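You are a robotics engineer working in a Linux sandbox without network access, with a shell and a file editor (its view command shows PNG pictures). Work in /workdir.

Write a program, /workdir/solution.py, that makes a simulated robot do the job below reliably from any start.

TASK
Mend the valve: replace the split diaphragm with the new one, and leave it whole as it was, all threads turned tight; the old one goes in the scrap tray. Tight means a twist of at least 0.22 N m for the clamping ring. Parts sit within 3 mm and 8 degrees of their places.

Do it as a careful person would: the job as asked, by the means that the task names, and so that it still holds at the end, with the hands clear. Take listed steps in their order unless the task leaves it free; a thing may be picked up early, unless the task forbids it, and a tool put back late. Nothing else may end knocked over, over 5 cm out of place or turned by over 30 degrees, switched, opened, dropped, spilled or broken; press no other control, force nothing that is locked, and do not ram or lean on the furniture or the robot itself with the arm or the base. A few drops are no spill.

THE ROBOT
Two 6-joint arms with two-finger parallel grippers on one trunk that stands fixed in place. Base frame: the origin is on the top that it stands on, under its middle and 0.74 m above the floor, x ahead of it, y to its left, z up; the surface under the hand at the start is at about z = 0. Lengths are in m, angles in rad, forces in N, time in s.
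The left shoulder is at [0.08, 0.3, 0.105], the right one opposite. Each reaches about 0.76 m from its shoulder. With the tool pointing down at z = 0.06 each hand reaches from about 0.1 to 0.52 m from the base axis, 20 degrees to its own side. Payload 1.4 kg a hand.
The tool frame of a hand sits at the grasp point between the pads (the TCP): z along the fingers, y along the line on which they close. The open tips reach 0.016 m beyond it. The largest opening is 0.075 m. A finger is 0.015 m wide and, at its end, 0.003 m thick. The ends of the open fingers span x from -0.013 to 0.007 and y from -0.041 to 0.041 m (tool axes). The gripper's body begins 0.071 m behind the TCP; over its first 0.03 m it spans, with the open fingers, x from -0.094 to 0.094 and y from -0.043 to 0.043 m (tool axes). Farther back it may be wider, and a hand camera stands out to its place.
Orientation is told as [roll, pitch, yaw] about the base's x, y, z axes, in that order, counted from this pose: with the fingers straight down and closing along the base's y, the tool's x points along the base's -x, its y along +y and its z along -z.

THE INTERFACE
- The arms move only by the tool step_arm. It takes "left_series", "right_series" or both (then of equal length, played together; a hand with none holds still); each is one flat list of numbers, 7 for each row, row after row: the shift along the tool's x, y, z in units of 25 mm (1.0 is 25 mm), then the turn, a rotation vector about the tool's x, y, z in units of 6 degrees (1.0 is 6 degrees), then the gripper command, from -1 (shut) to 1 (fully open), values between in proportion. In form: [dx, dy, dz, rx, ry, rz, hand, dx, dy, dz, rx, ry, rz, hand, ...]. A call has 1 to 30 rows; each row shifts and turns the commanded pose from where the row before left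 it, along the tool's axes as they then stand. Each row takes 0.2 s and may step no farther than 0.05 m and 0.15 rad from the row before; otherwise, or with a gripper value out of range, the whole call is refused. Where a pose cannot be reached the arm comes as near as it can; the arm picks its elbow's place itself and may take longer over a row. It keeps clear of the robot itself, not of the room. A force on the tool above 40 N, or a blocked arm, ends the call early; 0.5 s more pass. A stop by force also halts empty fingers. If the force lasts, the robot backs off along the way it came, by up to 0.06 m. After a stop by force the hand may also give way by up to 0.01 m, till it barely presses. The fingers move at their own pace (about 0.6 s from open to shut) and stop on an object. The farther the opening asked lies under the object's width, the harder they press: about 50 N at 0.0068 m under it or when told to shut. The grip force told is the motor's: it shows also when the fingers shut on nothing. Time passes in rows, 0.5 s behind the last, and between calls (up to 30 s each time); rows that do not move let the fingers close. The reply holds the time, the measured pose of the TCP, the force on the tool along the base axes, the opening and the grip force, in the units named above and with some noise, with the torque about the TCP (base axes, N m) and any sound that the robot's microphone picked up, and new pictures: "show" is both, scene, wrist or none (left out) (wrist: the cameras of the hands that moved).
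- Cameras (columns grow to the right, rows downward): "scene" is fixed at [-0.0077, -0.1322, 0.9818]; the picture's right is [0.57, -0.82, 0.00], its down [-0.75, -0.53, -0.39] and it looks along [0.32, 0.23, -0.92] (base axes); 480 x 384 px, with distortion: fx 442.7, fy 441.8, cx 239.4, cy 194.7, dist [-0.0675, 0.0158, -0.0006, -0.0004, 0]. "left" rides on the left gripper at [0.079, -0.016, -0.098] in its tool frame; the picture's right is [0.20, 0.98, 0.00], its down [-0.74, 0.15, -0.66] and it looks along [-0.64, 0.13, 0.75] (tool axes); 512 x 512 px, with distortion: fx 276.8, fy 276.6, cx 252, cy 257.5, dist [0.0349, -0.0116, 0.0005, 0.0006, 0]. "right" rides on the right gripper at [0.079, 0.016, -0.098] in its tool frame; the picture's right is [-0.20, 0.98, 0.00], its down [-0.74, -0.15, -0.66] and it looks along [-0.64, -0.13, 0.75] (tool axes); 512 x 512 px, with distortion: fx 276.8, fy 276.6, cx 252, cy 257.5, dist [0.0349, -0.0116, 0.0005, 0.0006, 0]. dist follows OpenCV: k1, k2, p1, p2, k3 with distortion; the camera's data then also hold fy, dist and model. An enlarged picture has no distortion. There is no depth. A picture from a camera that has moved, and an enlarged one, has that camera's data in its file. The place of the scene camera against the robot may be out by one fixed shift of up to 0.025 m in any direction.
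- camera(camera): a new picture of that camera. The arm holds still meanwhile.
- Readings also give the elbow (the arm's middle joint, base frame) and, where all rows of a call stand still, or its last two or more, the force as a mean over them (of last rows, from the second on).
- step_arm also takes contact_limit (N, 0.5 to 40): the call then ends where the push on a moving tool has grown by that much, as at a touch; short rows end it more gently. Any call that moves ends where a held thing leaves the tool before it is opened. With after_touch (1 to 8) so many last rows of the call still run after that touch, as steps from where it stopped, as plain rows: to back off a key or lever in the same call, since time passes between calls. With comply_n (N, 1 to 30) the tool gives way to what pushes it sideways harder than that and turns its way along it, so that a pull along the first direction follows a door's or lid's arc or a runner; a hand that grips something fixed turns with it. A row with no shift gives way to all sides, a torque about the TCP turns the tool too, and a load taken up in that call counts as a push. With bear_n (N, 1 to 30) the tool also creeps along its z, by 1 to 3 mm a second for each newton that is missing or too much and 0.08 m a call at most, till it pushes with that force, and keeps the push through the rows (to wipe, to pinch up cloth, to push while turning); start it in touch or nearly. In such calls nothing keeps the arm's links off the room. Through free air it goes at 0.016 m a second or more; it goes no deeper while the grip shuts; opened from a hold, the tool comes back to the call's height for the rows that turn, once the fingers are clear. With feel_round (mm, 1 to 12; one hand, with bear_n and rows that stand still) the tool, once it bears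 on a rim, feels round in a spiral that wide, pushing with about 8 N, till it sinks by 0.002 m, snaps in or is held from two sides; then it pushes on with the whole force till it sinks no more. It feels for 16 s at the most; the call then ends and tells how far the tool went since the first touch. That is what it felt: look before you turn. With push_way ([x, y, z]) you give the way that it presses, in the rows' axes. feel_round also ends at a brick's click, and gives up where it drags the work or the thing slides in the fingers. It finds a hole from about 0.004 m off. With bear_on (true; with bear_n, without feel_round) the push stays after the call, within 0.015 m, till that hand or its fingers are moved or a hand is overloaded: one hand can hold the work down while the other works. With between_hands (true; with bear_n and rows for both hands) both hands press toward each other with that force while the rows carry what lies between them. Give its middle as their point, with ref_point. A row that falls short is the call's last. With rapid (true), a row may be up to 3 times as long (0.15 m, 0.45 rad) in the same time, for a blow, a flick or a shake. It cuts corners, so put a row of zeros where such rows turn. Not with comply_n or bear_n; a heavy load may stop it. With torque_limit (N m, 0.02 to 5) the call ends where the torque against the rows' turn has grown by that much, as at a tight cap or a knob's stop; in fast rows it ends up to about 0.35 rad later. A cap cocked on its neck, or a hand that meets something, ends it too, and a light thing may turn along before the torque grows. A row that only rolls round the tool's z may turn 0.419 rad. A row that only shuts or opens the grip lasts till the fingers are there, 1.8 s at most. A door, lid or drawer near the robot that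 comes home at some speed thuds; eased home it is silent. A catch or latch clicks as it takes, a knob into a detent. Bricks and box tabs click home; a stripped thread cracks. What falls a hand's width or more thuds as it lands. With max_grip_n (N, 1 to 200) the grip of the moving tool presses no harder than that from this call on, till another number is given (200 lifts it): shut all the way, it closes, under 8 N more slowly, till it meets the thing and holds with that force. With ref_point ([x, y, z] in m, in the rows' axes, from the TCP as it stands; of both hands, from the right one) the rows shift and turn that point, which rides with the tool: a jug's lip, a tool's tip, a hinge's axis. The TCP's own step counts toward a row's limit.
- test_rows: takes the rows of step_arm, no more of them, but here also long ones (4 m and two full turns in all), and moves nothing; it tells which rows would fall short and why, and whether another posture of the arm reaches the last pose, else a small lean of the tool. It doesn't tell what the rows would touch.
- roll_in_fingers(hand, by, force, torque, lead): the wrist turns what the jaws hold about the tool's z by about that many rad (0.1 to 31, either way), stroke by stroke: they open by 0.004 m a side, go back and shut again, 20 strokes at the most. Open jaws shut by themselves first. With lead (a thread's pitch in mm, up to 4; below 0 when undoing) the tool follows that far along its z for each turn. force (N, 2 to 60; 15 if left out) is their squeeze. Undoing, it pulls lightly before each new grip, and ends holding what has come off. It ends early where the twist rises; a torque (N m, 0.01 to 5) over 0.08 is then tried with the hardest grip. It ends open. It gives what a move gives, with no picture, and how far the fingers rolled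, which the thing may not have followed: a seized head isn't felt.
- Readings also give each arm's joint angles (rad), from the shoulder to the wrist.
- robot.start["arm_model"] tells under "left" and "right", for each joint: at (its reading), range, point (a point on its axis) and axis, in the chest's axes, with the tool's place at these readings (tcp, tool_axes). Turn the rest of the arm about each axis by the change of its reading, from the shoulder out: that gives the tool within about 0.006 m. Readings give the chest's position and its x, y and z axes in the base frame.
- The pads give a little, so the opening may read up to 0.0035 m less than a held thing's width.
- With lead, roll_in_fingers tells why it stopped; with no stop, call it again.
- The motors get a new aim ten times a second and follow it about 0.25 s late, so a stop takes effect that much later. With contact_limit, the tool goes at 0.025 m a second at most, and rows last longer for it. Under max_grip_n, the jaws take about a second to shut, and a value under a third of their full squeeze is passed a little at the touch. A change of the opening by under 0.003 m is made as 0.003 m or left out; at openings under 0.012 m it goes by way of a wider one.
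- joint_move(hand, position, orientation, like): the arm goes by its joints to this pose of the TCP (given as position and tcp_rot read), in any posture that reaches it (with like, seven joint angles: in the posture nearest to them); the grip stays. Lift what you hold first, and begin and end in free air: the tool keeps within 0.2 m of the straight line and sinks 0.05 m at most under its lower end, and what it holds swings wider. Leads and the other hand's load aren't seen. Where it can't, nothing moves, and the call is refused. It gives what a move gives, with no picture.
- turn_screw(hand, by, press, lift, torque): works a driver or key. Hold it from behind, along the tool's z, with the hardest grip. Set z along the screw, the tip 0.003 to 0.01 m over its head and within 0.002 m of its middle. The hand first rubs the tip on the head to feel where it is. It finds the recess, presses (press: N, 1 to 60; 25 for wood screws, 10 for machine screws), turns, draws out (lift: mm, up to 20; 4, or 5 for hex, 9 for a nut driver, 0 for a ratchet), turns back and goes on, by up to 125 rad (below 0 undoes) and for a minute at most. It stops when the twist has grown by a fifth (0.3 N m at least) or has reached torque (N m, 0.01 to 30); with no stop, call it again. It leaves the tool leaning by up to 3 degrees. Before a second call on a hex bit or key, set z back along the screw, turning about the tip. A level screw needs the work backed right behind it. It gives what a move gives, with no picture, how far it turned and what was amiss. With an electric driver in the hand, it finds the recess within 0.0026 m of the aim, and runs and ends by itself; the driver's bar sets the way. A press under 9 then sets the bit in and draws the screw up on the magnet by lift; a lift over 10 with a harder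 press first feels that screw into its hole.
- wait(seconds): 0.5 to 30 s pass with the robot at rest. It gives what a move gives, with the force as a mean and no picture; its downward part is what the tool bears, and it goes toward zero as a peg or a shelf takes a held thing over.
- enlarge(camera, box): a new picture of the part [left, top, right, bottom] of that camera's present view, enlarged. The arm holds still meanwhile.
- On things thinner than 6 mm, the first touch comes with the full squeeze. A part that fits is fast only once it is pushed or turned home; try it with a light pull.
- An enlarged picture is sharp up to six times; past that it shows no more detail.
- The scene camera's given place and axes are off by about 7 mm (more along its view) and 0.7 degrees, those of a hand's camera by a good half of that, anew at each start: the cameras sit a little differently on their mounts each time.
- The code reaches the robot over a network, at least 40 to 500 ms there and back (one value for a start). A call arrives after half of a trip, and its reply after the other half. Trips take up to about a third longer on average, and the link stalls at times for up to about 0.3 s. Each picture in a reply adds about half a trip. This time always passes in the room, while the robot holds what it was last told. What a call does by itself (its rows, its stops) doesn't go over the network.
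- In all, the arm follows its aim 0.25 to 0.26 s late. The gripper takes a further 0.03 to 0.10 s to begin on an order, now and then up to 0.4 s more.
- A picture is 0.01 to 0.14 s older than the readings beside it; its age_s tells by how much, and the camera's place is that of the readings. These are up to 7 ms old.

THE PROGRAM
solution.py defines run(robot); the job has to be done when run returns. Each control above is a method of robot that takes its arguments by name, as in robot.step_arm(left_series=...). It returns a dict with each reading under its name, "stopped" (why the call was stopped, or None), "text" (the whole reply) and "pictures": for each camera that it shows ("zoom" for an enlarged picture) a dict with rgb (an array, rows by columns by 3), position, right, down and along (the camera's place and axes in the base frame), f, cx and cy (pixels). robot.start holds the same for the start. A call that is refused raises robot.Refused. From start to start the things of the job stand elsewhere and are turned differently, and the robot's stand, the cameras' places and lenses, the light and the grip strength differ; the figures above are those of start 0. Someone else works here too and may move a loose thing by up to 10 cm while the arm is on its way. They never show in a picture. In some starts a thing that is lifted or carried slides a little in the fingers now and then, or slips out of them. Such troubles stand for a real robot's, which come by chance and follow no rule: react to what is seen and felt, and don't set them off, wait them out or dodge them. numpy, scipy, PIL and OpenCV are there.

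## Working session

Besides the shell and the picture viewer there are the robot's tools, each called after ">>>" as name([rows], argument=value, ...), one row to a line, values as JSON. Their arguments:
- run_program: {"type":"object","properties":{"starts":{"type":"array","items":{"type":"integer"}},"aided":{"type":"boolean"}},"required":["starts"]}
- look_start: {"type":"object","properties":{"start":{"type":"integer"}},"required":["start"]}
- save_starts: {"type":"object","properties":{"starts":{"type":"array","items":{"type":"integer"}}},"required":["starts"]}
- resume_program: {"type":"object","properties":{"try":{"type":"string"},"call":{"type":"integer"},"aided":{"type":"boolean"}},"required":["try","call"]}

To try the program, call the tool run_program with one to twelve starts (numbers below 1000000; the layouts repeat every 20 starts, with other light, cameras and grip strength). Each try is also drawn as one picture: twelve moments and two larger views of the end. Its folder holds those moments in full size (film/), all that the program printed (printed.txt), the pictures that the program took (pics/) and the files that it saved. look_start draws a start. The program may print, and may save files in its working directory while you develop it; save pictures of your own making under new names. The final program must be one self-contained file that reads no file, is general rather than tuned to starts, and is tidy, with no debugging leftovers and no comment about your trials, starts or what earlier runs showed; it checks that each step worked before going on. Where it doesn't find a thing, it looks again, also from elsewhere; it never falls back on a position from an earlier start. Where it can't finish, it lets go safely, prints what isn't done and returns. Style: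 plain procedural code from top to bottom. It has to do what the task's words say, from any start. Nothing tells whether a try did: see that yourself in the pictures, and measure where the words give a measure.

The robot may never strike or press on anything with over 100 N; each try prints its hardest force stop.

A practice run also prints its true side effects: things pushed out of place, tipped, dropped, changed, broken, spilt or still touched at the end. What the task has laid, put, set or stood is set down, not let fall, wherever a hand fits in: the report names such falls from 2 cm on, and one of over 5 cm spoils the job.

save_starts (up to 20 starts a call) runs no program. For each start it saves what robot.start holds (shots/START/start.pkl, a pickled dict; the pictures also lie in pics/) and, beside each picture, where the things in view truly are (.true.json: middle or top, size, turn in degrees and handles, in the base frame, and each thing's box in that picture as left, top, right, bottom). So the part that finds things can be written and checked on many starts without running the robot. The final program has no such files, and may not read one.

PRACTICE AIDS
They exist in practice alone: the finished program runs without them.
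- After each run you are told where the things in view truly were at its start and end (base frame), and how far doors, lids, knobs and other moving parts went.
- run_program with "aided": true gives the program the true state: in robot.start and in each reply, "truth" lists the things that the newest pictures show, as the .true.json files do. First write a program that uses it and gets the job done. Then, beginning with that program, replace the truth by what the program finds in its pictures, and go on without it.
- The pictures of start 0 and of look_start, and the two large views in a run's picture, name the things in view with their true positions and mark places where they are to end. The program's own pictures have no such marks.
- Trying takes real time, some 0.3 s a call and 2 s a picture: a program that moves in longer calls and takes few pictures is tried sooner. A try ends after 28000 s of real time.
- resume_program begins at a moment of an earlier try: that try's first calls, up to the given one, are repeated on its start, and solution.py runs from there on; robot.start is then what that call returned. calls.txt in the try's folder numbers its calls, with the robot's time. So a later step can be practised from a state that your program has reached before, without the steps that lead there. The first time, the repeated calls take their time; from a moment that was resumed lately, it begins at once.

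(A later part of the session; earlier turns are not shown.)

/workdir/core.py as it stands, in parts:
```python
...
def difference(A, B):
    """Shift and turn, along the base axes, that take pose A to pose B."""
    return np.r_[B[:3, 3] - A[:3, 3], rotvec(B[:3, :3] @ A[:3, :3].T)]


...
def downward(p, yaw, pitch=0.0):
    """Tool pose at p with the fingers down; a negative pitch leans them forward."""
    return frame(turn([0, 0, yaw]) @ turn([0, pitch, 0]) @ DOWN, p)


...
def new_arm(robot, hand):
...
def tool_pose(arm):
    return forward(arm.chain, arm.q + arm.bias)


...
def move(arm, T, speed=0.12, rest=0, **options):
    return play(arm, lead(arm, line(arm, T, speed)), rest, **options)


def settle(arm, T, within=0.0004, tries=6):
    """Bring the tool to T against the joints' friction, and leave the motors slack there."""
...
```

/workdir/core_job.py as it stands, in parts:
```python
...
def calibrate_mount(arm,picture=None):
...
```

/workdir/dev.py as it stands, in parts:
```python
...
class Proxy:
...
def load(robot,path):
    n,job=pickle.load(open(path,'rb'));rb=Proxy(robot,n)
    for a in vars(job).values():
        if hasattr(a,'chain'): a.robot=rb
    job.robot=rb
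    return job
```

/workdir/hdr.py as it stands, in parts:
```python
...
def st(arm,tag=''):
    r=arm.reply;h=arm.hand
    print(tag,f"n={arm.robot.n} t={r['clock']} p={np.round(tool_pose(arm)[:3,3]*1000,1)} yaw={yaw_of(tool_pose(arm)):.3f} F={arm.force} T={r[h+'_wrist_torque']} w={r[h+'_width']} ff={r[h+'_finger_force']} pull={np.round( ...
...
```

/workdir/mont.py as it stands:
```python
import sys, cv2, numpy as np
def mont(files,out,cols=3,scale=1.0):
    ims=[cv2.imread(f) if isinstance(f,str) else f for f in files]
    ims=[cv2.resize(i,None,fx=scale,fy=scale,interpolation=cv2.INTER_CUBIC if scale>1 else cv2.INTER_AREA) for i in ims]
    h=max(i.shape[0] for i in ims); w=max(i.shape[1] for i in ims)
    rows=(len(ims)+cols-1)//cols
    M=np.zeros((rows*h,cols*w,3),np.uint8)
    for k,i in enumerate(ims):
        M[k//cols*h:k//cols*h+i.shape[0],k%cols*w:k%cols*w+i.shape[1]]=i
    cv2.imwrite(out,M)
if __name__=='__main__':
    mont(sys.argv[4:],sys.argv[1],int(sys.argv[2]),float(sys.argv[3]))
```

View /workdir/v/a.png

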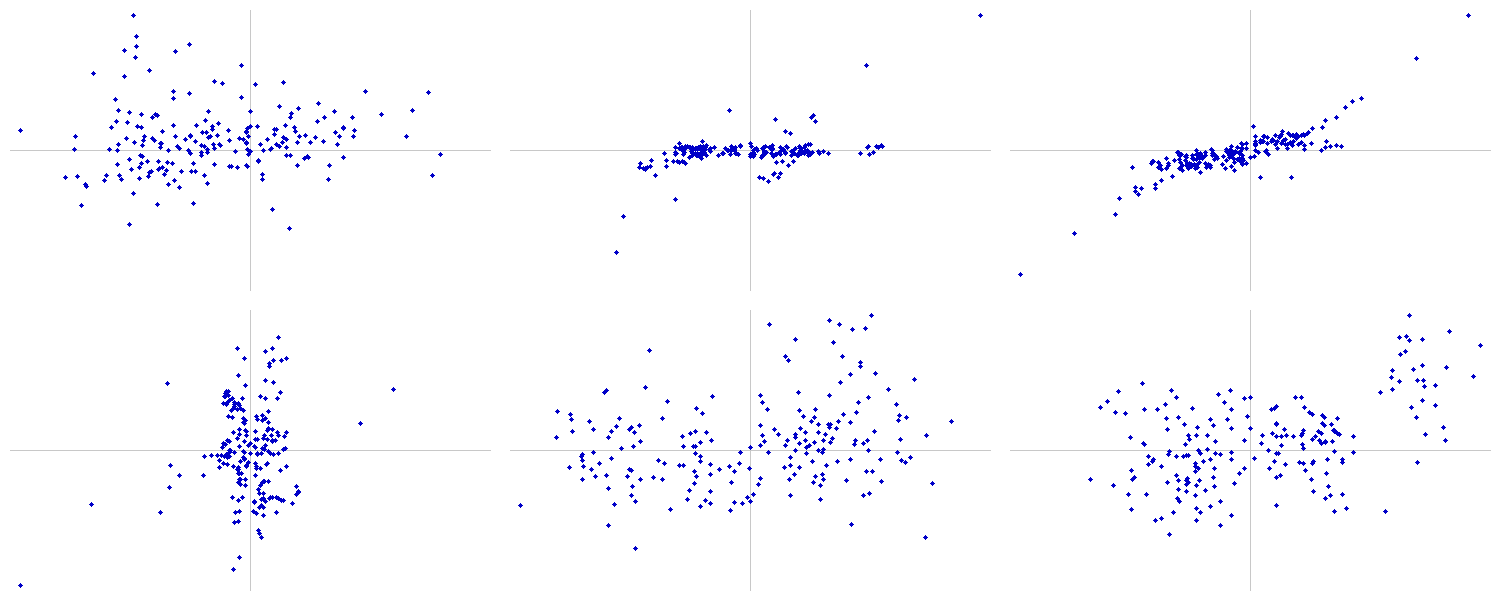

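```bash
cd /workdir && cat hdr.py > solution.py && cat >> solution.py <<'EOF'
def run(robot):
    rb=Proxy(robot);arm=new_arm(rb,'left');other=new_arm(rb,'right')
    move(other,downward([.25,-.46,.13],-.7,-.1),speed=.2)
    calibrate_mount(arm)
    out=[]
    def pol(r,a,z,p=-.12): return downward([.06+r*np.cos(a),.3+r*np.sin(a),z],a,p)
    move(arm,pol(.3,0,.15),speed=.15)
    for r,a in ((.2,.3),(.21,-.7),(.33,-1.05)):
        move(arm,pol(r,a,.15,-.12 if r<.3 else -.2),speed=.2,rest=3);st(arm,'at')
        rep=rb.camera(camera='left')
        out.append(dict(pic=rep['pictures']['left'],q=arm.q,mount=arm.mount,cam=tool_pose(arm)@arm.mount,width=arm.width,truth=rep.get('truth')))
    pickle.dump((arm.chain,out),open('survey.pkl','wb'))
    for k,T in enumerate((pol(.3,-.9,.145),pol(.3,-.9,.14),pol(.302,-.89,.14))):
        n=rb.n;move(arm,T,speed=.03,rest=2);e0=difference(tool_pose(arm),T);settle(arm,T)
        print('settle',rb.n-n,np.round(e0*1000,1),np.round(difference(tool_pose(arm),T)*1000,1),np.round(arm.slack*1000,1))
EOF
```

```text
(no output)
```

>>> run_program(starts=[21,22,24,25,28,29,30,33,34,36,38,39], aided=true)

```text
start 21: the program ran to its end; ended at 55 s after 32 calls; force stops 0; side effects: none; picture: runs/018_start21/film.png
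truly, at the start (base frame, m): returned valve body middle [0.281, 0.124, 0.024], turned -76.0 degrees; new diaphragm middle [0.325, 0.375, 0.019], turned 85.0 degrees; solenoid coil middle [0.284, 0.125, 0.077], turned -76.0 degrees; clamping ring middle [0.281, 0.124, 0.049], turned -76.0 degrees; coil cap middle [0.281, 0.124, 0.104], turned -76.0 degrees; scrap tray top [0.339, -0.08, 0.004], turned -82.0 degrees; valve repair tray middle [0.303, 0.4, 0.006], turned -78.0 degrees; scrap tray middle [0.339, -0.08, 0.014], turned -82.0 degrees; solenoid valve leaflet middle [0.579, 0.09, 0.133], turned -80.0 degrees
truly, at the end (base frame, m): returned valve body middle [0.281, 0.124, 0.024], turned -76.0 degrees; new diaphragm middle [0.325, 0.375, 0.019], turned 85.0 degrees; solenoid coil middle [0.284, 0.125, 0.077], turned -76.0 degrees; clamping ring middle [0.281, 0.124, 0.049], turned -76.0 degrees; coil cap middle [0.281, 0.124, 0.104], turned -76.0 degrees; scrap tray top [0.339, -0.08, 0.004], turned -82.0 degrees; scrap tray middle [0.339, -0.08, 0.014], turned -82.0 degrees; solenoid valve leaflet middle [0.579, 0.09, 0.133], turned -80.0 degrees; valve repair tray middle [0.303, 0.4, 0.006], turned -78.0 degrees
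mount 0.9880952380952381 0.19469941420072917 [ 0.0002  0.0004 -0.0052]
at n=4 t=6.2 p=[250.  358.6 150.2] yaw=0.302 F=[1.26 0.06 0.54] T=[0.02, 0.01, 0.06] w=0.075 ff=0.0 pull=[ -8. -12.  14.   6. -10. -14.]
at n=6 t=10.1 p=[217.7 164.4 148.5] yaw=-0.703 F=[-1.08  1.09 -1.02] T=[0.0, 0.0, 0.03] w=0.075 ff=0.0 pull=[  4.  15. -22. -12.  -1. -12.]
at n=8 t=12.8 p=[223.4  12.4 149.1] yaw=-1.051 F=[-1.27  1.35 -0.86] T=[0.02, 0.02, 0.03] w=0.075 ff=0.1 pull=[  4.  15. -20.  -2.  12. -13.]
settle 8 [ 0.5 -0.7  2.5 -3.  -7.5  0.5] [ 0.1  0.5  1.5 -4.7 -3.7  0. ] [ 3.1 15.9 14.4  9.4  8.8 10.2]
settle 7 [ 0.6 -1.3  1.4 -9.4 -7.5 -1. ] [-0.1 -0.1  0.6 -2.3 -1.9 -3. ] [ 3.  14.7 14.   9.9  6.3  8.3]
settle 8 [ 1.2 -1.2  0.7 -0.8 -0.6  2. ] [-0.9  1.   0.2  1.6  1.3 -0. ] [ 3.  19.8 14.4 13.5  5.3  6.8]

start 22: the program ran to its end; ended at 40 s after 28 calls; force stops 0; side effects: none; picture: runs/018_start22/film.png
truly, at the start (base frame, m): returned valve body middle [0.223, 0.108, 0.024], turned -63.0 degrees; new diaphragm middle [0.285, 0.361, 0.019], turned 56.0 degrees; solenoid coil middle [0.226, 0.11, 0.077], turned -63.0 degrees; clamping ring middle [0.223, 0.108, 0.049], turned -63.0 degrees; coil cap middle [0.223, 0.108, 0.104], turned -63.0 degrees; scrap tray top [0.369, -0.112, 0.004], turned -109.0 degrees; valve repair tray middle [0.317, 0.378, 0.006], turned -98.0 degrees; solenoid valve leaflet middle [0.587, 0.232, 0.133], turned -95.0 degrees; scrap tray middle [0.369, -0.112, 0.014], turned -109.0 degrees
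truly, at the end (base frame, m): returned valve body middle [0.223, 0.108, 0.024], turned -63.0 degrees; new diaphragm middle [0.285, 0.361, 0.019], turned 56.0 degrees; solenoid coil middle [0.226, 0.11, 0.077], turned -63.0 degrees; clamping ring middle [0.223, 0.108, 0.049], turned -63.0 degrees; coil cap middle [0.223, 0.108, 0.104], turned -63.0 degrees; scrap tray top [0.369, -0.112, 0.004], turned -109.0 degrees; scrap tray middle [0.369, -0.112, 0.014], turned -109.0 degrees; valve repair tray middle [0.317, 0.378, 0.006], turned -98.0 degrees; solenoid valve leaflet middle [0.587, 0.232, 0.133], turned -95.0 degrees
mount 0.9880952380952381 0.10021457555650791 [-0.0024 -0.0027  0.0007]
at n=4 t=5.2 p=[250.5 359.6 151.9] yaw=0.298 F=[ 1.02 -0.06  0.63] T=[0.03, 0.0, 0.04] w=0.075 ff=0.1 pull=[ -6. -12.  21.   4. -12.  -8.]
at n=6 t=8.6 p=[220.9 164.8 148.4] yaw=-0.705 F=[-0.7   0.94 -1.  ] T=[0.01, -0.01, 0.01] w=0.075 ff=0.1 pull=[ 11.   8. -17.  -9.  -4.  -3.]
at n=8 t=10.7 p=[223.6  14.9 149.7] yaw=-1.050 F=[-0.87  1.32 -0.91] T=[-0.02, 0.05, 0.03] w=0.075 ff=0.0 pull=[  6.  22. -26.  -4.   7. -11.]
settle 8 [ 0.8 -0.7  2.6 -5.8 -0.8  3.6] [-0.  -0.7  0.1 -2.8  0.3 -1.2] [ 5.6 14.  12.8  9.6  7.9 10.2]
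settle 4 [ 0.7 -0.9  0.8 -5.5 -4.3  1. ] [-0.  -0.3  0.3 -1.6 -1.2  1. ] [ 5.4 14.  12.9 11.4  7.9 10.2]
settle 7 [ 1.2 -0.8  0.5 -0.8 -0.6  2. ] [ 0.4 -0.1 -0.3  0.  -0.   2. ] [ 3.  15.4 13.9  9.9  7.9  8.3]

start 24: the program ran to its end; ended at 45 s after 25 calls; force stops 0; side effects: none; picture: runs/018_start24/film.png
truly, at the start (base frame, m): returned valve body middle [0.343, 0.201, 0.024], turned -115.0 degrees; new diaphragm middle [0.32, 0.403, 0.019], turned 50.0 degrees; solenoid coil middle [0.347, 0.199, 0.077], turned -115.0 degrees; clamping ring middle [0.343, 0.201, 0.049], turned -115.0 degrees; coil cap middle [0.343, 0.201, 0.104], turned -115.0 degrees; valve repair tray middle [0.342, 0.496, 0.006], turned -104.0 degrees; solenoid valve leaflet middle [0.626, 0.174, 0.133], turned -89.0 degrees; scrap tray middle [0.361, -0.027, 0.014], turned -58.0 degrees
truly, at the end (base frame, m): returned valve body middle [0.343, 0.201, 0.024], turned -115.0 degrees; new diaphragm middle [0.32, 0.403, 0.019], turned 50.0 degrees; solenoid coil middle [0.347, 0.199, 0.077], turned -115.0 degrees; clamping ring middle [0.343, 0.201, 0.049], turned -115.0 degrees; coil cap middle [0.343, 0.201, 0.104], turned -115.0 degrees; scrap tray top [0.361, -0.027, 0.004], turned -58.0 degrees; scrap tray middle [0.361, -0.027, 0.014], turned -58.0 degrees; solenoid valve leaflet middle [0.626, 0.174, 0.133], turned -89.0 degrees
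mount 1.0 0.09963697742323478 [ 0.0011 -0.0008  0.0005]
at n=4 t=6.9 p=[249.  357.6 148.8] yaw=0.295 F=[1.55 0.18 0.9 ] T=[-0.02, 0.02, 0.0] w=0.075 ff=0.2 pull=[-13. -12.   8.   7. -12. -12.]
at n=6 t=11.1 p=[219.8 163.1 149. ] yaw=-0.702 F=[-0.96  1.24 -1.14] T=[0.0, 0.01, 0.04] w=0.075 ff=0.1 pull=[  6.   8. -15. -10.  -1. -11.]
at n=8 t=14.2 p=[224.   11.4 152. ] yaw=-1.054 F=[-0.75  1.58 -1.26] T=[-0.03, 0.02, 0.0] w=0.075 ff=0.0 pull=[  3.  13.  -6. -10.  10. -11.]
settle 6 [-0.1 -0.4  1.9 -5.8 -0.8  3.6] [-0.1 -0.4 -0.1 -2.   0.9  5.8] [ 7.  18.4 13.6  8.8  9.8  8. ]
settle 6 [ 0.5 -0.3 -1.  -0.8 -0.6 -1. ] [-0.1  0.4  0.2  0.3  2.8 -1.2] [ 5.6 17.1 12.3  7.3  9.8  6.1]
settle 4 [ 1.2 -0.8  0.7 -0.8 -0.6 -0. ] [-0.5 -0.2  0.3 -2.   0.9  1.8] [ 3.8 17.2 14.7  7.9  9.8  5.8]

start 25: the program ran to its end; ended at 47 s after 29 calls; force stops 0; side effects: none; picture: runs/018_start25/film.png
truly, at the start (base frame, m): returned valve body middle [0.354, 0.085, 0.024], turned -95.0 degrees; new diaphragm middle [0.334, 0.234, 0.019], turned -91.0 degrees; solenoid coil middle [0.358, 0.084, 0.077], turned -95.0 degrees; clamping ring middle [0.354, 0.085, 0.049], turned -95.0 degrees; coil cap middle [0.354, 0.085, 0.104], turned -95.0 degrees; scrap tray top [0.315, -0.194, 0.004], turned -95.0 degrees; valve repair tray middle [0.33, 0.324, 0.006], turned -96.0 degrees; scrap tray middle [0.315, -0.194, 0.014], turned -95.0 degrees; solenoid valve leaflet middle [0.565, 0.15, 0.133], turned -90.0 degrees
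truly, at the end (base frame, m): returned valve body middle [0.354, 0.085, 0.024], turned -95.0 degrees; new diaphragm middle [0.334, 0.234, 0.019], turned -91.0 degrees; solenoid coil middle [0.358, 0.084, 0.077], turned -95.0 degrees; clamping ring middle [0.354, 0.085, 0.049], turned -95.0 degrees; coil cap middle [0.354, 0.085, 0.104], turned -95.0 degrees; scrap tray top [0.315, -0.194, 0.004], turned -95.0 degrees; scrap tray middle [0.315, -0.194, 0.014], turned -95.0 degrees; valve repair tray middle [0.33, 0.324, 0.006], turned -96.0 degrees; solenoid valve leaflet middle [0.565, 0.15, 0.133], turned -90.0 degrees
mount 1.0 0.10148677759639366 [-0.0012 -0.001  -0.    ]
at n=4 t=6.1 p=[249.6 359.1 149.2] yaw=0.293 F=[0.8  0.26 0.43] T=[-0.02, 0.01, 0.03] w=0.075 ff=0.1 pull=[-3. -4.  4. 16. -5.  0.]
at n=6 t=9.9 p=[218.6 163.9 147.9] yaw=-0.701 F=[-1.06  0.79 -1.26] T=[0.03, 0.01, 0.03] w=0.075 ff=0.0 pull=[  2.   8. -19. -12.  -6. -16.]
at n=8 t=12.5 p=[223.1  15.9 145.8] yaw=-1.053 F=[-1.    1.6  -1.13] T=[0.02, 0.0, 0.03] w=0.075 ff=0.0 pull=[  8.  21. -40.   3.  -7.  -7.]
settle 4 [-1.2  0.4  1.2 -5.8 -0.8  3.6] [ 0.4 -0.2  0.3 -2.   0.9  3.8] [ 7.  15.3 14.9  9.4  7.9  7.8]
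settle 8 [ 0.8 -1.   1.1 -4.7 -3.7  1. ] [ 0.5  0.2  0.2 -1.6 -1.2  0. ] [ 7.  13.1 13.3  8.6  6.4  5.8]
settle 8 [ 0.6  0.3  0.9 -3.6 -0.3  1.8] [-0.5 -0.8  0.9 -0.8 -0.6 -3. ] [ 3.6 13.1 13.1  8.8  6.2  4.5]

start 28: the program ran to its end; ended at 41 s after 29 calls; force stops 0; side effects: none; picture: runs/018_start28/film.png
truly, at the start (base frame, m): returned valve body middle [0.409, 0.169, 0.024], turned -108.0 degrees; new diaphragm middle [0.314, 0.411, 0.019], turned 49.0 degrees; solenoid coil middle [0.413, 0.168, 0.077], turned -108.0 degrees; clamping ring middle [0.409, 0.169, 0.049], turned -108.0 degrees; coil cap middle [0.409, 0.169, 0.104], turned -108.0 degrees; valve repair tray middle [0.337, 0.448, 0.006], turned -77.0 degrees; solenoid valve leaflet middle [0.611, 0.213, 0.133], turned -87.0 degrees; scrap tray middle [0.34, -0.099, 0.014], turned -119.0 degrees
truly, at the end (base frame, m): returned valve body middle [0.409, 0.169, 0.024], turned -108.0 degrees; new diaphragm middle [0.314, 0.411, 0.019], turned 49.0 degrees; solenoid coil middle [0.413, 0.168, 0.077], turned -108.0 degrees; clamping ring middle [0.409, 0.169, 0.049], turned -108.0 degrees; scrap tray top [0.34, -0.099, 0.004], turned -119.0 degrees; scrap tray middle [0.34, -0.099, 0.014], turned -119.0 degrees; solenoid valve leaflet middle [0.611, 0.213, 0.133], turned -87.0 degrees; valve repair tray middle [0.337, 0.448, 0.006], turned -77.0 degrees
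mount 1.0 0.12022708302304684 [ 0.006  -0.0027 -0.0043]
at n=4 t=5.1 p=[250.9 358.5 149.9] yaw=0.297 F=[ 1.06 -0.18  0.83] T=[0.0, -0.01, 0.0] w=0.075 ff=0.1 pull=[ -8. -15.  16.   8.  -8.  -9.]
at n=6 t=8.5 p=[219.1 164.5 149.1] yaw=-0.699 F=[-0.96  0.88 -1.2 ] T=[0.01, 0.04, 0.02] w=0.075 ff=0.1 pull=[  9.  11. -17. -13.  -1. -11.]
at n=8 t=10.6 p=[223.7  12.8 149.7] yaw=-1.053 F=[-0.94  1.33 -0.88] T=[-0.01, 0.03, 0.02] w=0.075 ff=0.1 pull=[  6.  20. -23.   1.  14. -10.]
settle 4 [-0.3 -0.7  2.3 -5.2 -1.5  2.8] [-0.1  0.  -0.5 -0.8 -0.6 -3. ] [ 4.3 14.  14.5 10.   9.   9.2]
settle 8 [ 1.4 -0.3  2.3 -6.3 -5.   1. ] [ 0.6 -0.6  0.5 -2.4 -1.9  1. ] [ 3.  13.3 17.1  7.4  9.   6.1]
settle 8 [ 2.  -1.2  0.3 -2.3 -1.9  3. ] [ 0.2 -0.5  0.2 -0.8 -0.6 -0. ] [ 3.  13.5 16.8  6.7  6.8  6.1]

start 29: the program ran to its end; ended at 34 s after 24 calls; force stops 0; side effects: none; picture: runs/018_start29/film.png
truly, at the start (base frame, m): returned valve body middle [0.235, 0.01, 0.024], turned -48.0 degrees; new diaphragm middle [0.307, 0.174, 0.019], turned -63.0 degrees; solenoid coil middle [0.238, 0.013, 0.077], turned -48.0 degrees; clamping ring middle [0.235, 0.01, 0.049], turned -48.0 degrees; coil cap middle [0.235, 0.01, 0.104], turned -48.0 degrees; scrap tray top [0.256, -0.246, 0.004], turned -71.0 degrees; valve repair tray middle [0.299, 0.258, 0.006], turned -87.0 degrees; scrap tray middle [0.256, -0.246, 0.014], turned -71.0 degrees; solenoid valve leaflet middle [0.537, 0.123, 0.133], turned -88.0 degrees
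truly, at the end (base frame, m): returned valve body middle [0.235, 0.01, 0.024], turned -48.0 degrees; new diaphragm middle [0.307, 0.174, 0.019], turned -63.0 degrees; solenoid coil middle [0.238, 0.013, 0.077], turned -48.0 degrees; clamping ring middle [0.235, 0.01, 0.049], turned -48.0 degrees; coil cap middle [0.235, 0.01, 0.104], turned -48.0 degrees; scrap tray top [0.256, -0.246, 0.004], turned -71.0 degrees; scrap tray middle [0.256, -0.246, 0.014], turned -71.0 degrees; valve repair tray middle [0.299, 0.258, 0.006], turned -87.0 degrees; solenoid valve leaflet middle [0.537, 0.123, 0.133], turned -88.0 degrees
mount 0.9761904761904762 0.15403662192905773 [-0.007  -0.0048  0.0031]
at n=4 t=5.2 p=[249.  358.8 149.6] yaw=0.291 F=[0.99 0.14 0.74] T=[0.01, -0.01, 0.02] w=0.0749 ff=0.0 pull=[ -8.  -7.   8.   9. -11.  -3.]
at n=6 t=8.8 p=[220.3 165.2 148.6] yaw=-0.706 F=[-0.64  1.07 -1.05] T=[0.02, 0.01, 0.0] w=0.0749 ff=0.0 pull=[ 11.  12. -19.  -9.  -4.  -2.]
at n=8 t=11.0 p=[222.4  15.5 148.6] yaw=-1.057 F=[-0.67  1.11 -0.98] T=[0.01, 0.0, 0.04] w=0.0749 ff=0.2 pull=[  6.  23. -32.  -3.  -6.  -6.]
settle 5 [-0.2 -0.1  1.5 -3.6 -0.3  3.8] [ 0.2 -0.2 -0.2 -0.8 -0.6  4. ] [ 7.  14.6 15.   9.3  8.9  8.7]
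settle 3 [ 1.9 -1.3  0.3 -7.8 -6.2  4. ] [ 0.4  0.4  0.2 -0.   0.  -0. ] [ 7.  14.6 15.  11.9  8.9  8.5]
settle 7 [ 0.8 -1.2 -0.  -0.8 -0.6  0. ] [ 0.4 -0.1  0.2 -2.3 -1.9  2. ] [ 5.  13.4 13.1 10.   8.9  8.4]

start 30: the program ran to its end; ended at 40 s after 29 calls; force stops 0; side effects: none; picture: runs/018_start30/film.png
truly, at the start (base frame, m): returned valve body middle [0.197, 0.073, 0.024], turned -39.0 degrees; new diaphragm middle [0.338, 0.365, 0.019], turned -37.0 degrees; solenoid coil middle [0.199, 0.076, 0.077], turned -39.0 degrees; clamping ring middle [0.197, 0.073, 0.049], turned -39.0 degrees; coil cap middle [0.197, 0.073, 0.104], turned -39.0 degrees; scrap tray top [0.374, -0.141, 0.004], turned -57.0 degrees; valve repair tray middle [0.367, 0.389, 0.006], turned -84.0 degrees; scrap tray middle [0.374, -0.141, 0.014], turned -57.0 degrees; solenoid valve leaflet middle [0.619, 0.131, 0.133], turned -93.0 degrees
truly, at the end (base frame, m): returned valve body middle [0.197, 0.073, 0.024], turned -39.0 degrees; new diaphragm middle [0.338, 0.365, 0.019], turned -37.0 degrees; solenoid coil middle [0.199, 0.076, 0.077], turned -39.0 degrees; clamping ring middle [0.197, 0.073, 0.049], turned -39.0 degrees; coil cap middle [0.197, 0.073, 0.104], turned -39.0 degrees; scrap tray top [0.374, -0.141, 0.004], turned -57.0 degrees; scrap tray middle [0.374, -0.141, 0.014], turned -57.0 degrees; valve repair tray middle [0.367, 0.389, 0.006], turned -84.0 degrees; solenoid valve leaflet middle [0.619, 0.131, 0.133], turned -93.0 degrees
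mount 0.9880952380952381 0.18074634523264155 [-0.0038  0.0013 -0.0006]
at n=4 t=5.1 p=[250.  357.5 149.7] yaw=0.297 F=[ 0.9  -0.48  0.63] T=[0.02, -0.03, 0.02] w=0.075 ff=0.1 pull=[-11.  -8.   9.  10.  -8. -12.]
at n=6 t=8.4 p=[218.4 163.2 147.9] yaw=-0.698 F=[-1.17  0.98 -0.98] T=[0.04, -0.01, 0.04] w=0.075 ff=0.1 pull=[  3.   8. -20. -10.  -2. -18.]
at n=8 t=10.4 p=[223.1  13.4 149.7] yaw=-1.050 F=[-0.81  1.58 -1.33] T=[-0.03, 0.04, 0.0] w=0.075 ff=0.0 pull=[  6.  19. -22.  -4.  14. -13.]
settle 6 [-0.3 -0.1  1.3 -2.7 -4.7  3.2] [ 0.1 -0.1  0.1 -2.8  0.3  3.8] [ 3.  15.8 12.7  8.9 10.1  8.7]
settle 6 [ 0.9 -0.4 -0.4 -2.4 -1.9  2. ] [ 0.9  0.6  0.2 -0.8 -0.6  2. ] [ 3.5 15.8 11.   9.5  9.6  8.7]
settle 8 [ 2.4 -0.4  2.  -6.7 -2.8  4.8] [-0.3  1.1 -0.4  3.4  5.3  1.8] [ 4.  16.1 16.9  9.2  9.3  7.1]

start 33: the program ran to its end; ended at 33 s after 24 calls; force stops 0; side effects: none; picture: runs/018_start33/film.png
truly, at the start (base frame, m): returned valve body middle [0.177, 0.068, 0.024], turned -38.0 degrees; new diaphragm middle [0.295, 0.333, 0.019], turned -117.0 degrees; solenoid coil middle [0.179, 0.071, 0.077], turned -38.0 degrees; clamping ring middle [0.177, 0.068, 0.049], turned -38.0 degrees; coil cap middle [0.177, 0.068, 0.104], turned -38.0 degrees; scrap tray top [0.31, -0.133, 0.004], turned -109.0 degrees; solenoid valve leaflet middle [0.522, 0.205, 0.133], turned -89.0 degrees; valve repair tray middle [0.295, 0.361, 0.006], turned -91.0 degrees; scrap tray middle [0.31, -0.133, 0.014], turned -109.0 degrees
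truly, at the end (base frame, m): returned valve body middle [0.177, 0.068, 0.024], turned -38.0 degrees; new diaphragm middle [0.295, 0.333, 0.019], turned -117.0 degrees; solenoid coil middle [0.179, 0.071, 0.077], turned -38.0 degrees; clamping ring middle [0.177, 0.068, 0.049], turned -38.0 degrees; coil cap middle [0.177, 0.068, 0.104], turned -38.0 degrees; scrap tray top [0.31, -0.133, 0.004], turned -109.0 degrees; scrap tray middle [0.31, -0.133, 0.014], turned -109.0 degrees; solenoid valve leaflet middle [0.522, 0.205, 0.133], turned -89.0 degrees; valve repair tray middle [0.295, 0.361, 0.006], turned -91.0 degrees
mount 0.5180722891566265 0.18312265364136157 [ 0.0021 -0.0035  0.0038]
at n=4 t=5.2 p=[249.4 356.9 150.8] yaw=0.297 F=[ 1.08 -0.15  0.71] T=[0.04, -0.04, 0.05] w=0.0751 ff=0.1 pull=[-16.  -9.  14.   3. -13. -17.]
at n=6 t=8.5 p=[217.8 165.1 148.2] yaw=-0.706 F=[-1.11  1.21 -1.14] T=[0.01, 0.03, 0.04] w=0.0751 ff=0.0 pull=[  4.  21. -28.  -7.  -5.  -9.]
at n=8 t=10.6 p=[222.3  12.7 148.2] yaw=-1.059 F=[-0.85  1.43 -1.12] T=[-0.03, -0.07, -0.01] w=0.0751 ff=0.0 pull=[  2.  21. -31.   5.  -6.  -8.]
settle 6 [-0.1 -1.1  1.7 -6.3 -5.   2. ] [ 0.1 -0.1 -0.7  2.8 -0.3 -0.8] [ 3.  15.3 15.  10.  10.   9.9]
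settle 3 [ 1.  -0.4  0.4 -2.3 -1.9  0. ] [-0.  -0.3  0.3 -1.6 -1.2  2. ] [ 3.  15.3 14.7 10.  10.   8.5]
settle 6 [ 1.  -1.8  1.6 -3.9 -3.1 -0. ] [-0.3  0.  -0.   0.  -0.  -2. ] [ 3.  15.  14.9  9.7  9.6  8.5]

start 34: the program ran to its end; ended at 41 s after 27 calls; force stops 0; side effects: none; picture: runs/018_start34/film.png
truly, at the start (base frame, m): returned valve body middle [0.341, 0.096, 0.024], turned -85.0 degrees; new diaphragm middle [0.24, 0.358, 0.019], turned 149.0 degrees; solenoid coil middle [0.344, 0.096, 0.077], turned -85.0 degrees; clamping ring middle [0.341, 0.096, 0.049], turned -85.0 degrees; coil cap middle [0.341, 0.096, 0.104], turned -85.0 degrees; valve repair tray middle [0.253, 0.367, 0.006], turned -99.0 degrees; scrap tray middle [0.272, -0.145, 0.014], turned -102.0 degrees; solenoid valve leaflet middle [0.536, 0.0, 0.133], turned -89.0 degrees
truly, at the end (base frame, m): returned valve body middle [0.341, 0.096, 0.024], turned -85.0 degrees; new diaphragm middle [0.24, 0.358, 0.019], turned 149.0 degrees; solenoid coil middle [0.344, 0.096, 0.077], turned -85.0 degrees; clamping ring middle [0.341, 0.096, 0.049], turned -85.0 degrees; coil cap middle [0.341, 0.096, 0.104], turned -85.0 degrees; scrap tray top [0.272, -0.145, 0.004], turned -102.0 degrees; scrap tray middle [0.272, -0.145, 0.014], turned -102.0 degrees; solenoid valve leaflet middle [0.536, 0.0, 0.133], turned -89.0 degrees; valve repair tray middle [0.253, 0.367, 0.006], turned -99.0 degrees
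mount 1.0 0.1309980348572626 [-0.0044  0.0019  0.0033]
at n=4 t=5.6 p=[249.9 356.8 150.5] yaw=0.298 F=[0.95 0.14 0.68] T=[0.0, -0.02, 0.01] w=0.075 ff=0.1 pull=[-14. -10.  14.   4.  -9. -16.]
at n=6 t=9.2 p=[218.7 164.7 148.1] yaw=-0.697 F=[-1.06  0.75 -0.89] T=[0.0, -0.01, 0.01] w=0.075 ff=0.0 pull=[  6.  18. -26.  -6.  -6. -16.]
at n=8 t=11.7 p=[223.8  12.5 148.6] yaw=-1.053 F=[-0.53  1.62 -0.86] T=[-0.01, 0.01, 0.01] w=0.075 ff=0.2 pull=[  6.  15. -22.  -0.  -7. -10.]
settle 6 [ 0.9  0.   2.1 -9.4 -7.4  3. ] [ 0.2  0.6 -0.5  0.6 -0.8  1.1] [ 5.1 17.3 15.2  9.5 10.  11. ]
settle 4 [ 0.7 -1.   0.5 -4.7 -3.7 -1. ] [ 0.3  0.2  0.5  0.5 -2.2 -0.8] [ 5.1 15.9 15.2  9.3 10.  10.1]
settle 8 [ 1.5 -0.4  0.7 -3.9 -3.1  4. ] [ 0.4  0.4 -0.1  1.6  1.3  0. ] [ 3.  13.7 14.9  9.3 10.   8.3]

start 36: the program ran to its end; ended at 30 s after 22 calls; force stops 0; side effects: none; picture: runs/018_start36/film.png
truly, at the start (base frame, m): returned valve body middle [0.402, 0.082, 0.024], turned -55.0 degrees; new diaphragm middle [0.258, 0.244, 0.019], turned -92.0 degrees; solenoid coil middle [0.405, 0.084, 0.077], turned -55.0 degrees; clamping ring middle [0.402, 0.082, 0.049], turned -55.0 degrees; coil cap middle [0.402, 0.082, 0.104], turned -55.0 degrees; scrap tray top [0.299, -0.141, 0.004], turned -118.0 degrees; valve repair tray middle [0.32, 0.323, 0.006], turned -92.0 degrees; scrap tray middle [0.299, -0.141, 0.014], turned -118.0 degrees; solenoid valve leaflet middle [0.622, 0.027, 0.133], turned -91.0 degrees
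truly, at the end (base frame, m): returned valve body middle [0.402, 0.082, 0.024], turned -55.0 degrees; new diaphragm middle [0.258, 0.244, 0.019], turned -92.0 degrees; solenoid coil middle [0.405, 0.084, 0.077], turned -55.0 degrees; clamping ring middle [0.402, 0.082, 0.049], turned -55.0 degrees; coil cap middle [0.402, 0.082, 0.104], turned -55.0 degrees; scrap tray top [0.299, -0.141, 0.004], turned -118.0 degrees; scrap tray middle [0.299, -0.141, 0.014], turned -118.0 degrees; valve repair tray middle [0.32, 0.323, 0.006], turned -92.0 degrees; solenoid valve leaflet middle [0.622, 0.027, 0.133], turned -91.0 degrees
mount 1.0 0.11920295087740891 [-0.0004 -0.0028 -0.    ]
at n=4 t=5.2 p=[249.9 358.3 150.3] yaw=0.299 F=[1.04 0.56 0.76] T=[0.03, 0.01, 0.02] w=0.075 ff=0.0 pull=[-10. -14.  16.   4. -12. -13.]
at n=6 t=8.6 p=[220.  164.3 149.1] yaw=-0.705 F=[-0.97  0.7  -1.27] T=[0.02, 0.04, 0.04] w=0.075 ff=0.0 pull=[  6.   6. -13. -14.  -7.  -7.]
at n=8 t=10.7 p=[223.3  12.6 149.6] yaw=-1.057 F=[-0.69  1.43 -0.89] T=[0.05, -0.01, 0.05] w=0.075 ff=0.2 pull=[  5.  18. -21.  -1.  -4.  -7.]
settle 5 [-0.7 -2.3  2.9 -8.5 -5.4 -0.1] [ 0.1 -0.2 -0.2  2.  -0.9  4.2] [ 3.7 13.3 16.3 10.2 10.   8.1]
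settle 6 [ 0.1 -0.5  0.4 -2.   0.9  2.8] [-0.2  0.  -0.1  2.  -0.9 -0.8] [ 3.  11.8 15.2 10.2  7.3  9. ]
settle 2 [-0.  -0.2 -0.1 -0.8 -0.6  0. ] [ 0.1 -0.1 -0.2  0.8  0.6  0. ] [ 3.  11.8 15.2 10.2  7.3  9. ]

start 38: the program ran to its end; ended at 43 s after 31 calls; force stops 0; side effects: none; picture: runs/018_start38/film.png
truly, at the start (base frame, m): returned valve body middle [0.275, 0.189, 0.024], turned -73.0 degrees; new diaphragm middle [0.158, 0.394, 0.019], turned -100.0 degrees; solenoid coil middle [0.279, 0.19, 0.077], turned -73.0 degrees; clamping ring middle [0.275, 0.189, 0.049], turned -73.0 degrees; coil cap middle [0.275, 0.189, 0.104], turned -73.0 degrees; scrap tray top [0.205, -0.057, 0.004], turned -114.0 degrees; solenoid valve leaflet middle [0.526, 0.219, 0.133], turned -89.0 degrees; valve repair tray middle [0.211, 0.483, 0.006], turned -95.0 degrees; scrap tray middle [0.205, -0.057, 0.014], turned -114.0 degrees
truly, at the end (base frame, m): returned valve body middle [0.275, 0.189, 0.024], turned -73.0 degrees; new diaphragm middle [0.158, 0.394, 0.019], turned -100.0 degrees; clamping ring middle [0.275, 0.189, 0.049], turned -73.0 degrees; scrap tray top [0.205, -0.057, 0.004], turned -114.0 degrees; scrap tray middle [0.205, -0.057, 0.014], turned -114.0 degrees; solenoid valve leaflet middle [0.526, 0.219, 0.133], turned -89.0 degrees; valve repair tray middle [0.211, 0.483, 0.006], turned -95.0 degrees
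mount 0.9880952380952381 0.24310854183396743 [-0.0038  0.0003  0.0019]
at n=4 t=5.1 p=[249.8 358.8 150.7] yaw=0.298 F=[1.   0.08 0.97] T=[0.03, -0.01, 0.01] w=0.075 ff=0.0 pull=[-5. -9. 14.  6. -6. -7.]
at n=6 t=8.4 p=[219.3 164.1 148.4] yaw=-0.702 F=[-1.44  0.89 -1.35] T=[0.04, 0.0, 0.06] w=0.075 ff=0.0 pull=[  6.  11. -20.  -9.  -4. -11.]
at n=8 t=10.5 p=[220.2  12.6 149.4] yaw=-1.058 F=[-1.02  1.64 -0.82] T=[-0.02, -0.03, 0.0] w=0.075 ff=0.2 pull=[ -1.  20. -25.  -4.  -1. -13.]
settle 6 [-1.3 -0.3  1.8 -2.7 -4.7  2.2] [-0.3 -0.1  0.5 -3.6 -0.3 -3.2] [ 7.1 16.3 15.   8.9 10.5  9.3]
settle 8 [ 0.1 -1.   1.7 -5.5 -4.4 -3. ] [-0.6 -0.6  0.1 -0.8 -0.6 -3. ] [ 3.  15.2 14.8  8.9 10.   9.3]
settle 8 [ 2.  -0.2  0.7 -3.6 -0.3  5.8] [-1.3 -0.9 -0.6  0.9  2.  -0.1] [ 3.  16.1 15.7  8.9 10.   9.3]

start 39: the program ran to its end; ended at 42 s after 28 calls; force stops 0; side effects: none; picture: runs/018_start39/film.png
truly, at the start (base frame, m): returned valve body middle [0.348, 0.1, 0.024], turned -125.0 degrees; new diaphragm middle [0.337, 0.347, 0.019], turned 140.0 degrees; solenoid coil middle [0.351, 0.098, 0.077], turned -125.0 degrees; clamping ring middle [0.348, 0.1, 0.049], turned -125.0 degrees; coil cap middle [0.348, 0.1, 0.104], turned -125.0 degrees; scrap tray top [0.332, -0.122, 0.004], turned -124.0 degrees; valve repair tray middle [0.309, 0.382, 0.006], turned -79.0 degrees; solenoid valve leaflet middle [0.564, 0.168, 0.133], turned -92.0 degrees; scrap tray middle [0.332, -0.122, 0.014], turned -124.0 degrees
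truly, at the end (base frame, m): returned valve body middle [0.348, 0.1, 0.024], turned -125.0 degrees; new diaphragm middle [0.337, 0.347, 0.019], turned 140.0 degrees; solenoid coil middle [0.351, 0.098, 0.077], turned -125.0 degrees; clamping ring middle [0.348, 0.1, 0.049], turned -125.0 degrees; coil cap middle [0.348, 0.1, 0.104], turned -125.0 degrees; scrap tray top [0.332, -0.122, 0.004], turned -124.0 degrees; scrap tray middle [0.332, -0.122, 0.014], turned -124.0 degrees; solenoid valve leaflet middle [0.564, 0.168, 0.133], turned -92.0 degrees; valve repair tray middle [0.309, 0.382, 0.006], turned -79.0 degrees
mount 1.0 0.16949067563889425 [-0.0067 -0.0014  0.0021]
at n=4 t=5.4 p=[248.4 357.2 149.7] yaw=0.297 F=[ 1.16 -0.08  1.  ] T=[0.01, 0.0, 0.06] w=0.075 ff=0.1 pull=[-13. -11.  11.   1. -12. -14.]
at n=6 t=8.9 p=[217.4 162.5 144.8] yaw=-0.704 F=[-0.87  1.21 -0.98] T=[0.0, 0.0, 0.06] w=0.075 ff=0.1 pull=[ -4.  13. -36.   4.  -4. -19.]
at n=8 t=11.2 p=[220.5  11.2 151.3] yaw=-1.053 F=[-0.42  1.35 -1.1 ] T=[0.01, 0.0, 0.0] w=0.075 ff=0.1 pull=[ -3.  16. -12.   9.  -5. -19.]
settle 8 [ 0.6  0.2  3.1 -2.3 -1.9  0. ] [-0.   0.4 -0.2  1.6  1.2 -1. ] [ 4.6 14.  15.4 10.5  8.2  9.4]
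settle 8 [ 0.8 -0.7  0.4 -3.9 -3.1 -1. ] [ 0.5  0.1 -0.5 -0.8 -0.6 -1. ] [ 3.8 13.2 12.7 10.3  8.2 10.9]
settle 3 [ 1.9 -0.8  0.5 -0.8 -0.6  7. ] [ 0.2 -0.1  0.2  0.8  0.6  2. ] [ 5.3 16.5 18.  10.3  8.2 10.9]
```

```bash
cd /workdir && python - <<'EOF'
import pickle,numpy as np
np.set_printoptions(precision=1,suppress=True,linewidth=200,floatmode='fixed')
for s in (21,38):
    ch,L=pickle.load(open(f'runs/018_start{s}/log.pkl','rb'))
    L=L[5:]
    for a,b in zip(L,L[1:]):
        print(f"{b['t']-a['t']:.1f} r{b['rest']} pull0",' '.join(f'{x:6.1f}' for x in (b['aim']-a['q'])*1e3),'| moved',' '.join(f'{x:6.1f}' for x in (b['q']-a['q'])*1e3))
    print()
EOF
python mont.py v/a.png 6 0.52 $(for s in 21 22 24 25 28 29 30 33 34 36 38 39; do ls runs/018_start$s/pics/*left.png | tail -3 | head -2; done)
```

```text
1.9 r4 pull0    8.5  -18.9  -21.0   15.9   16.4   12.1 | moved    4.0    1.1   -9.1   11.0    6.3    3.0
1.9 r4 pull0   -7.2  -23.7   14.0  -15.2  -11.1  -10.0 | moved   -3.7   -2.2    2.3   -4.1   -2.2   -1.7
1.8 r4 pull0    6.4  -22.8  -12.4  -14.9   -4.5   10.1 | moved    3.2   -6.4    0.2   -3.7    0.1    1.2
2.0 r4 pull0   -5.1   20.1  -13.4   -5.6   -2.3    4.5 | moved   -3.0    2.0    1.0   -1.0   -0.1   -1.0
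1.9 r4 pull0    4.8   21.2  -16.3    9.8   -1.1   10.0 | moved    0.1    0.7    0.4   -0.1   -2.0    0.1
1.9 r4 pull0    6.4   22.8  -18.9   10.9   10.7    4.9 | moved    3.6    8.9   -2.4    2.4    3.1    0.6
1.0 r0 pull0    0.8    4.1   -5.0    2.5    2.3    1.3 | moved   -0.8   -0.1   -1.2   -0.7   -0.9    1.2
1.5 r2 pull0   -3.0  -24.0   37.4  -30.4   -0.7   -7.0 | moved   -2.3   -2.5   22.9  -14.4   -0.1   -1.3
1.8 r4 pull0    4.0  -27.0    7.3  -22.6   -0.3   -2.9 | moved    4.8  -11.4   -0.3  -11.3    2.2    1.8
1.9 r4 pull0   -6.3   20.1    3.8   13.8  -10.1  -10.8 | moved   -4.9    3.7    3.9    4.4   -4.6   -4.9
1.9 r4 pull0    4.0   18.5  -16.3    4.7    9.1   10.9 | moved    1.3    5.8   -2.9    1.2    2.2    1.3
1.9 r4 pull0    1.4  -16.8   -6.7   -9.8    3.5   11.7 | moved    1.0   -1.1   -1.7   -1.2    2.1    1.0
1.9 r4 pull0   -3.7  -18.3   13.9   -4.3   -8.4   11.7 | moved   -3.1   -0.9    1.1   -0.2   -3.5    3.8
1.0 r0 pull0   -0.2   -5.2    3.8   -1.3   -1.5    2.4 | moved    1.5    1.0   -0.3    1.3    1.9   -0.5
1.5 r2 pull0  -12.3   19.8  -22.6    2.8   -1.1  -10.5 | moved   -8.6   -0.6    0.9   -2.4   -0.4   -3.6
1.9 r4 pull0   -1.8   26.1  -33.1   11.7   -0.3    8.7 | moved    0.5    3.9   -8.9   -0.0    0.3    2.4
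1.9 r4 pull0   -3.9   23.9  -12.1   14.7   -0.3   -7.9 | moved   -0.1    8.6   -3.1    6.5   -0.2   -2.1
2.0 r4 pull0   -4.8  -21.9   18.7  -11.9   -0.0    7.0 | moved   -0.1    0.5    2.8    0.6    0.2    1.9
1.8 r4 pull0   -5.7  -29.9    7.9  -16.7   -0.1   -7.1 | moved   -3.1   -3.6    1.3   -0.7   -0.1   -1.1
1.9 r4 pull0    4.9  -30.1  -17.1  -19.6    0.0   -3.0 | moved    3.8   -5.2   -8.8   -2.1    2.0   -0.1
1.8 r4 pull0   -4.4   21.4   19.4  -19.1   -7.7   -1.4 | moved   -3.7    5.4    3.8   -4.2   -4.0    0.2
1.2 r0 pull0   -0.2    4.8    4.7   -4.4   -1.1   -0.5 | moved    1.9   -0.7    0.0    0.7    2.0   -0.1

1.5 r4 pull0   10.9  -26.8    7.5   12.6   15.5   16.5 | moved    3.6   -4.8    1.4    4.4    0.4    3.6
1.6 r4 pull0    8.3  -23.5  -14.8  -11.5   17.4   15.9 | moved    1.0   -7.5   -1.4   -3.0    0.2    2.0
1.6 r4 pull0    3.7   21.0   -6.7   -4.2   19.4   14.9 | moved    0.5    2.0    0.2   -0.1    7.4   11.4
1.5 r4 pull0    1.6   23.0   -3.4   -2.1  -15.0  -18.0 | moved   -0.4    7.2   -1.3    1.0   -4.9   -7.3
0.8 r0 pull0    0.6    4.7   -0.6   -0.9   -3.0   -3.2 | moved   -0.3   -0.1   -0.2    0.4    2.0   -0.3
1.2 r2 pull0    0.7  -21.1   38.3  -30.5  -12.8  -12.2 | moved   -1.8   -1.9   27.1  -21.3   -2.2   -1.8
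1.6 r4 pull0    8.3  -22.1  -17.3   -4.6   -5.3  -11.4 | moved    3.5    0.0   -0.9   -1.1   -0.2   -1.5
1.5 r4 pull0   -7.2  -25.0  -19.2    8.8   -2.6   -5.0 | moved   -5.2   -5.8    0.1   -0.3    2.0   -0.2
1.6 r4 pull0    7.7   18.6  -22.2   10.1  -11.4   -2.4 | moved    4.6    4.9   -7.8    1.9   -2.2   -1.4
1.6 r4 pull0   -4.5  -16.4   18.2   -8.9   -4.6   10.5 | moved   -4.8   -2.4    1.5   -1.1    0.1    1.2
1.5 r4 pull0    6.5   -7.0   20.0   -3.9   -2.4   10.1 | moved    5.2    1.2    1.5    0.3    2.1    1.2
1.6 r4 pull0   -4.0  -14.5   20.4   -2.1  -11.0    4.4 | moved   -3.5   -0.5    1.8    0.6   -1.9    0.5
0.8 r0 pull0   -0.2   -4.2    5.6   -0.8   -2.7    1.2 | moved   -0.7    0.2   -0.2    0.0   -0.1   -0.7
1.1 r2 pull0  -10.1   22.4  -23.7    4.0   -0.1   -0.8 | moved   -1.3    4.5   -2.7    0.3    2.0   -0.3
1.6 r4 pull0  -14.7   20.7  -27.2    1.9  -11.0   -0.2 | moved  -11.0    6.6  -12.6   -1.0   -2.0    0.0
1.6 r4 pull0    8.1  -17.1   19.6    9.5   -4.5   -0.1 | moved    6.3    0.4    3.4    1.2    2.2    1.3
1.5 r4 pull0   -3.9  -21.8   19.2    4.2  -11.1   -9.6 | moved   -1.2   -0.8    1.7   -0.9   -0.1   -1.2
1.6 r4 pull0   -1.3  -24.5   18.8    9.3  -13.0   -4.2 | moved   -1.1   -1.2    2.3    0.9   -1.9    0.9
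1.6 r4 pull0    3.9  -25.6  -15.2    4.2   -5.5   -9.2 | moved    0.5   -7.3   -0.7   -1.0   -0.2   -1.5
1.5 r4 pull0    1.7   19.5   -7.3    9.4   -2.7   -3.9 | moved   -2.3    3.4   -0.7    1.2    0.7   -2.3
0.8 r0 pull0    1.2    4.8   -2.0    2.5   -1.0   -0.5 | moved   -1.3    0.4   -0.9    0.5   -0.2   -1.3
```

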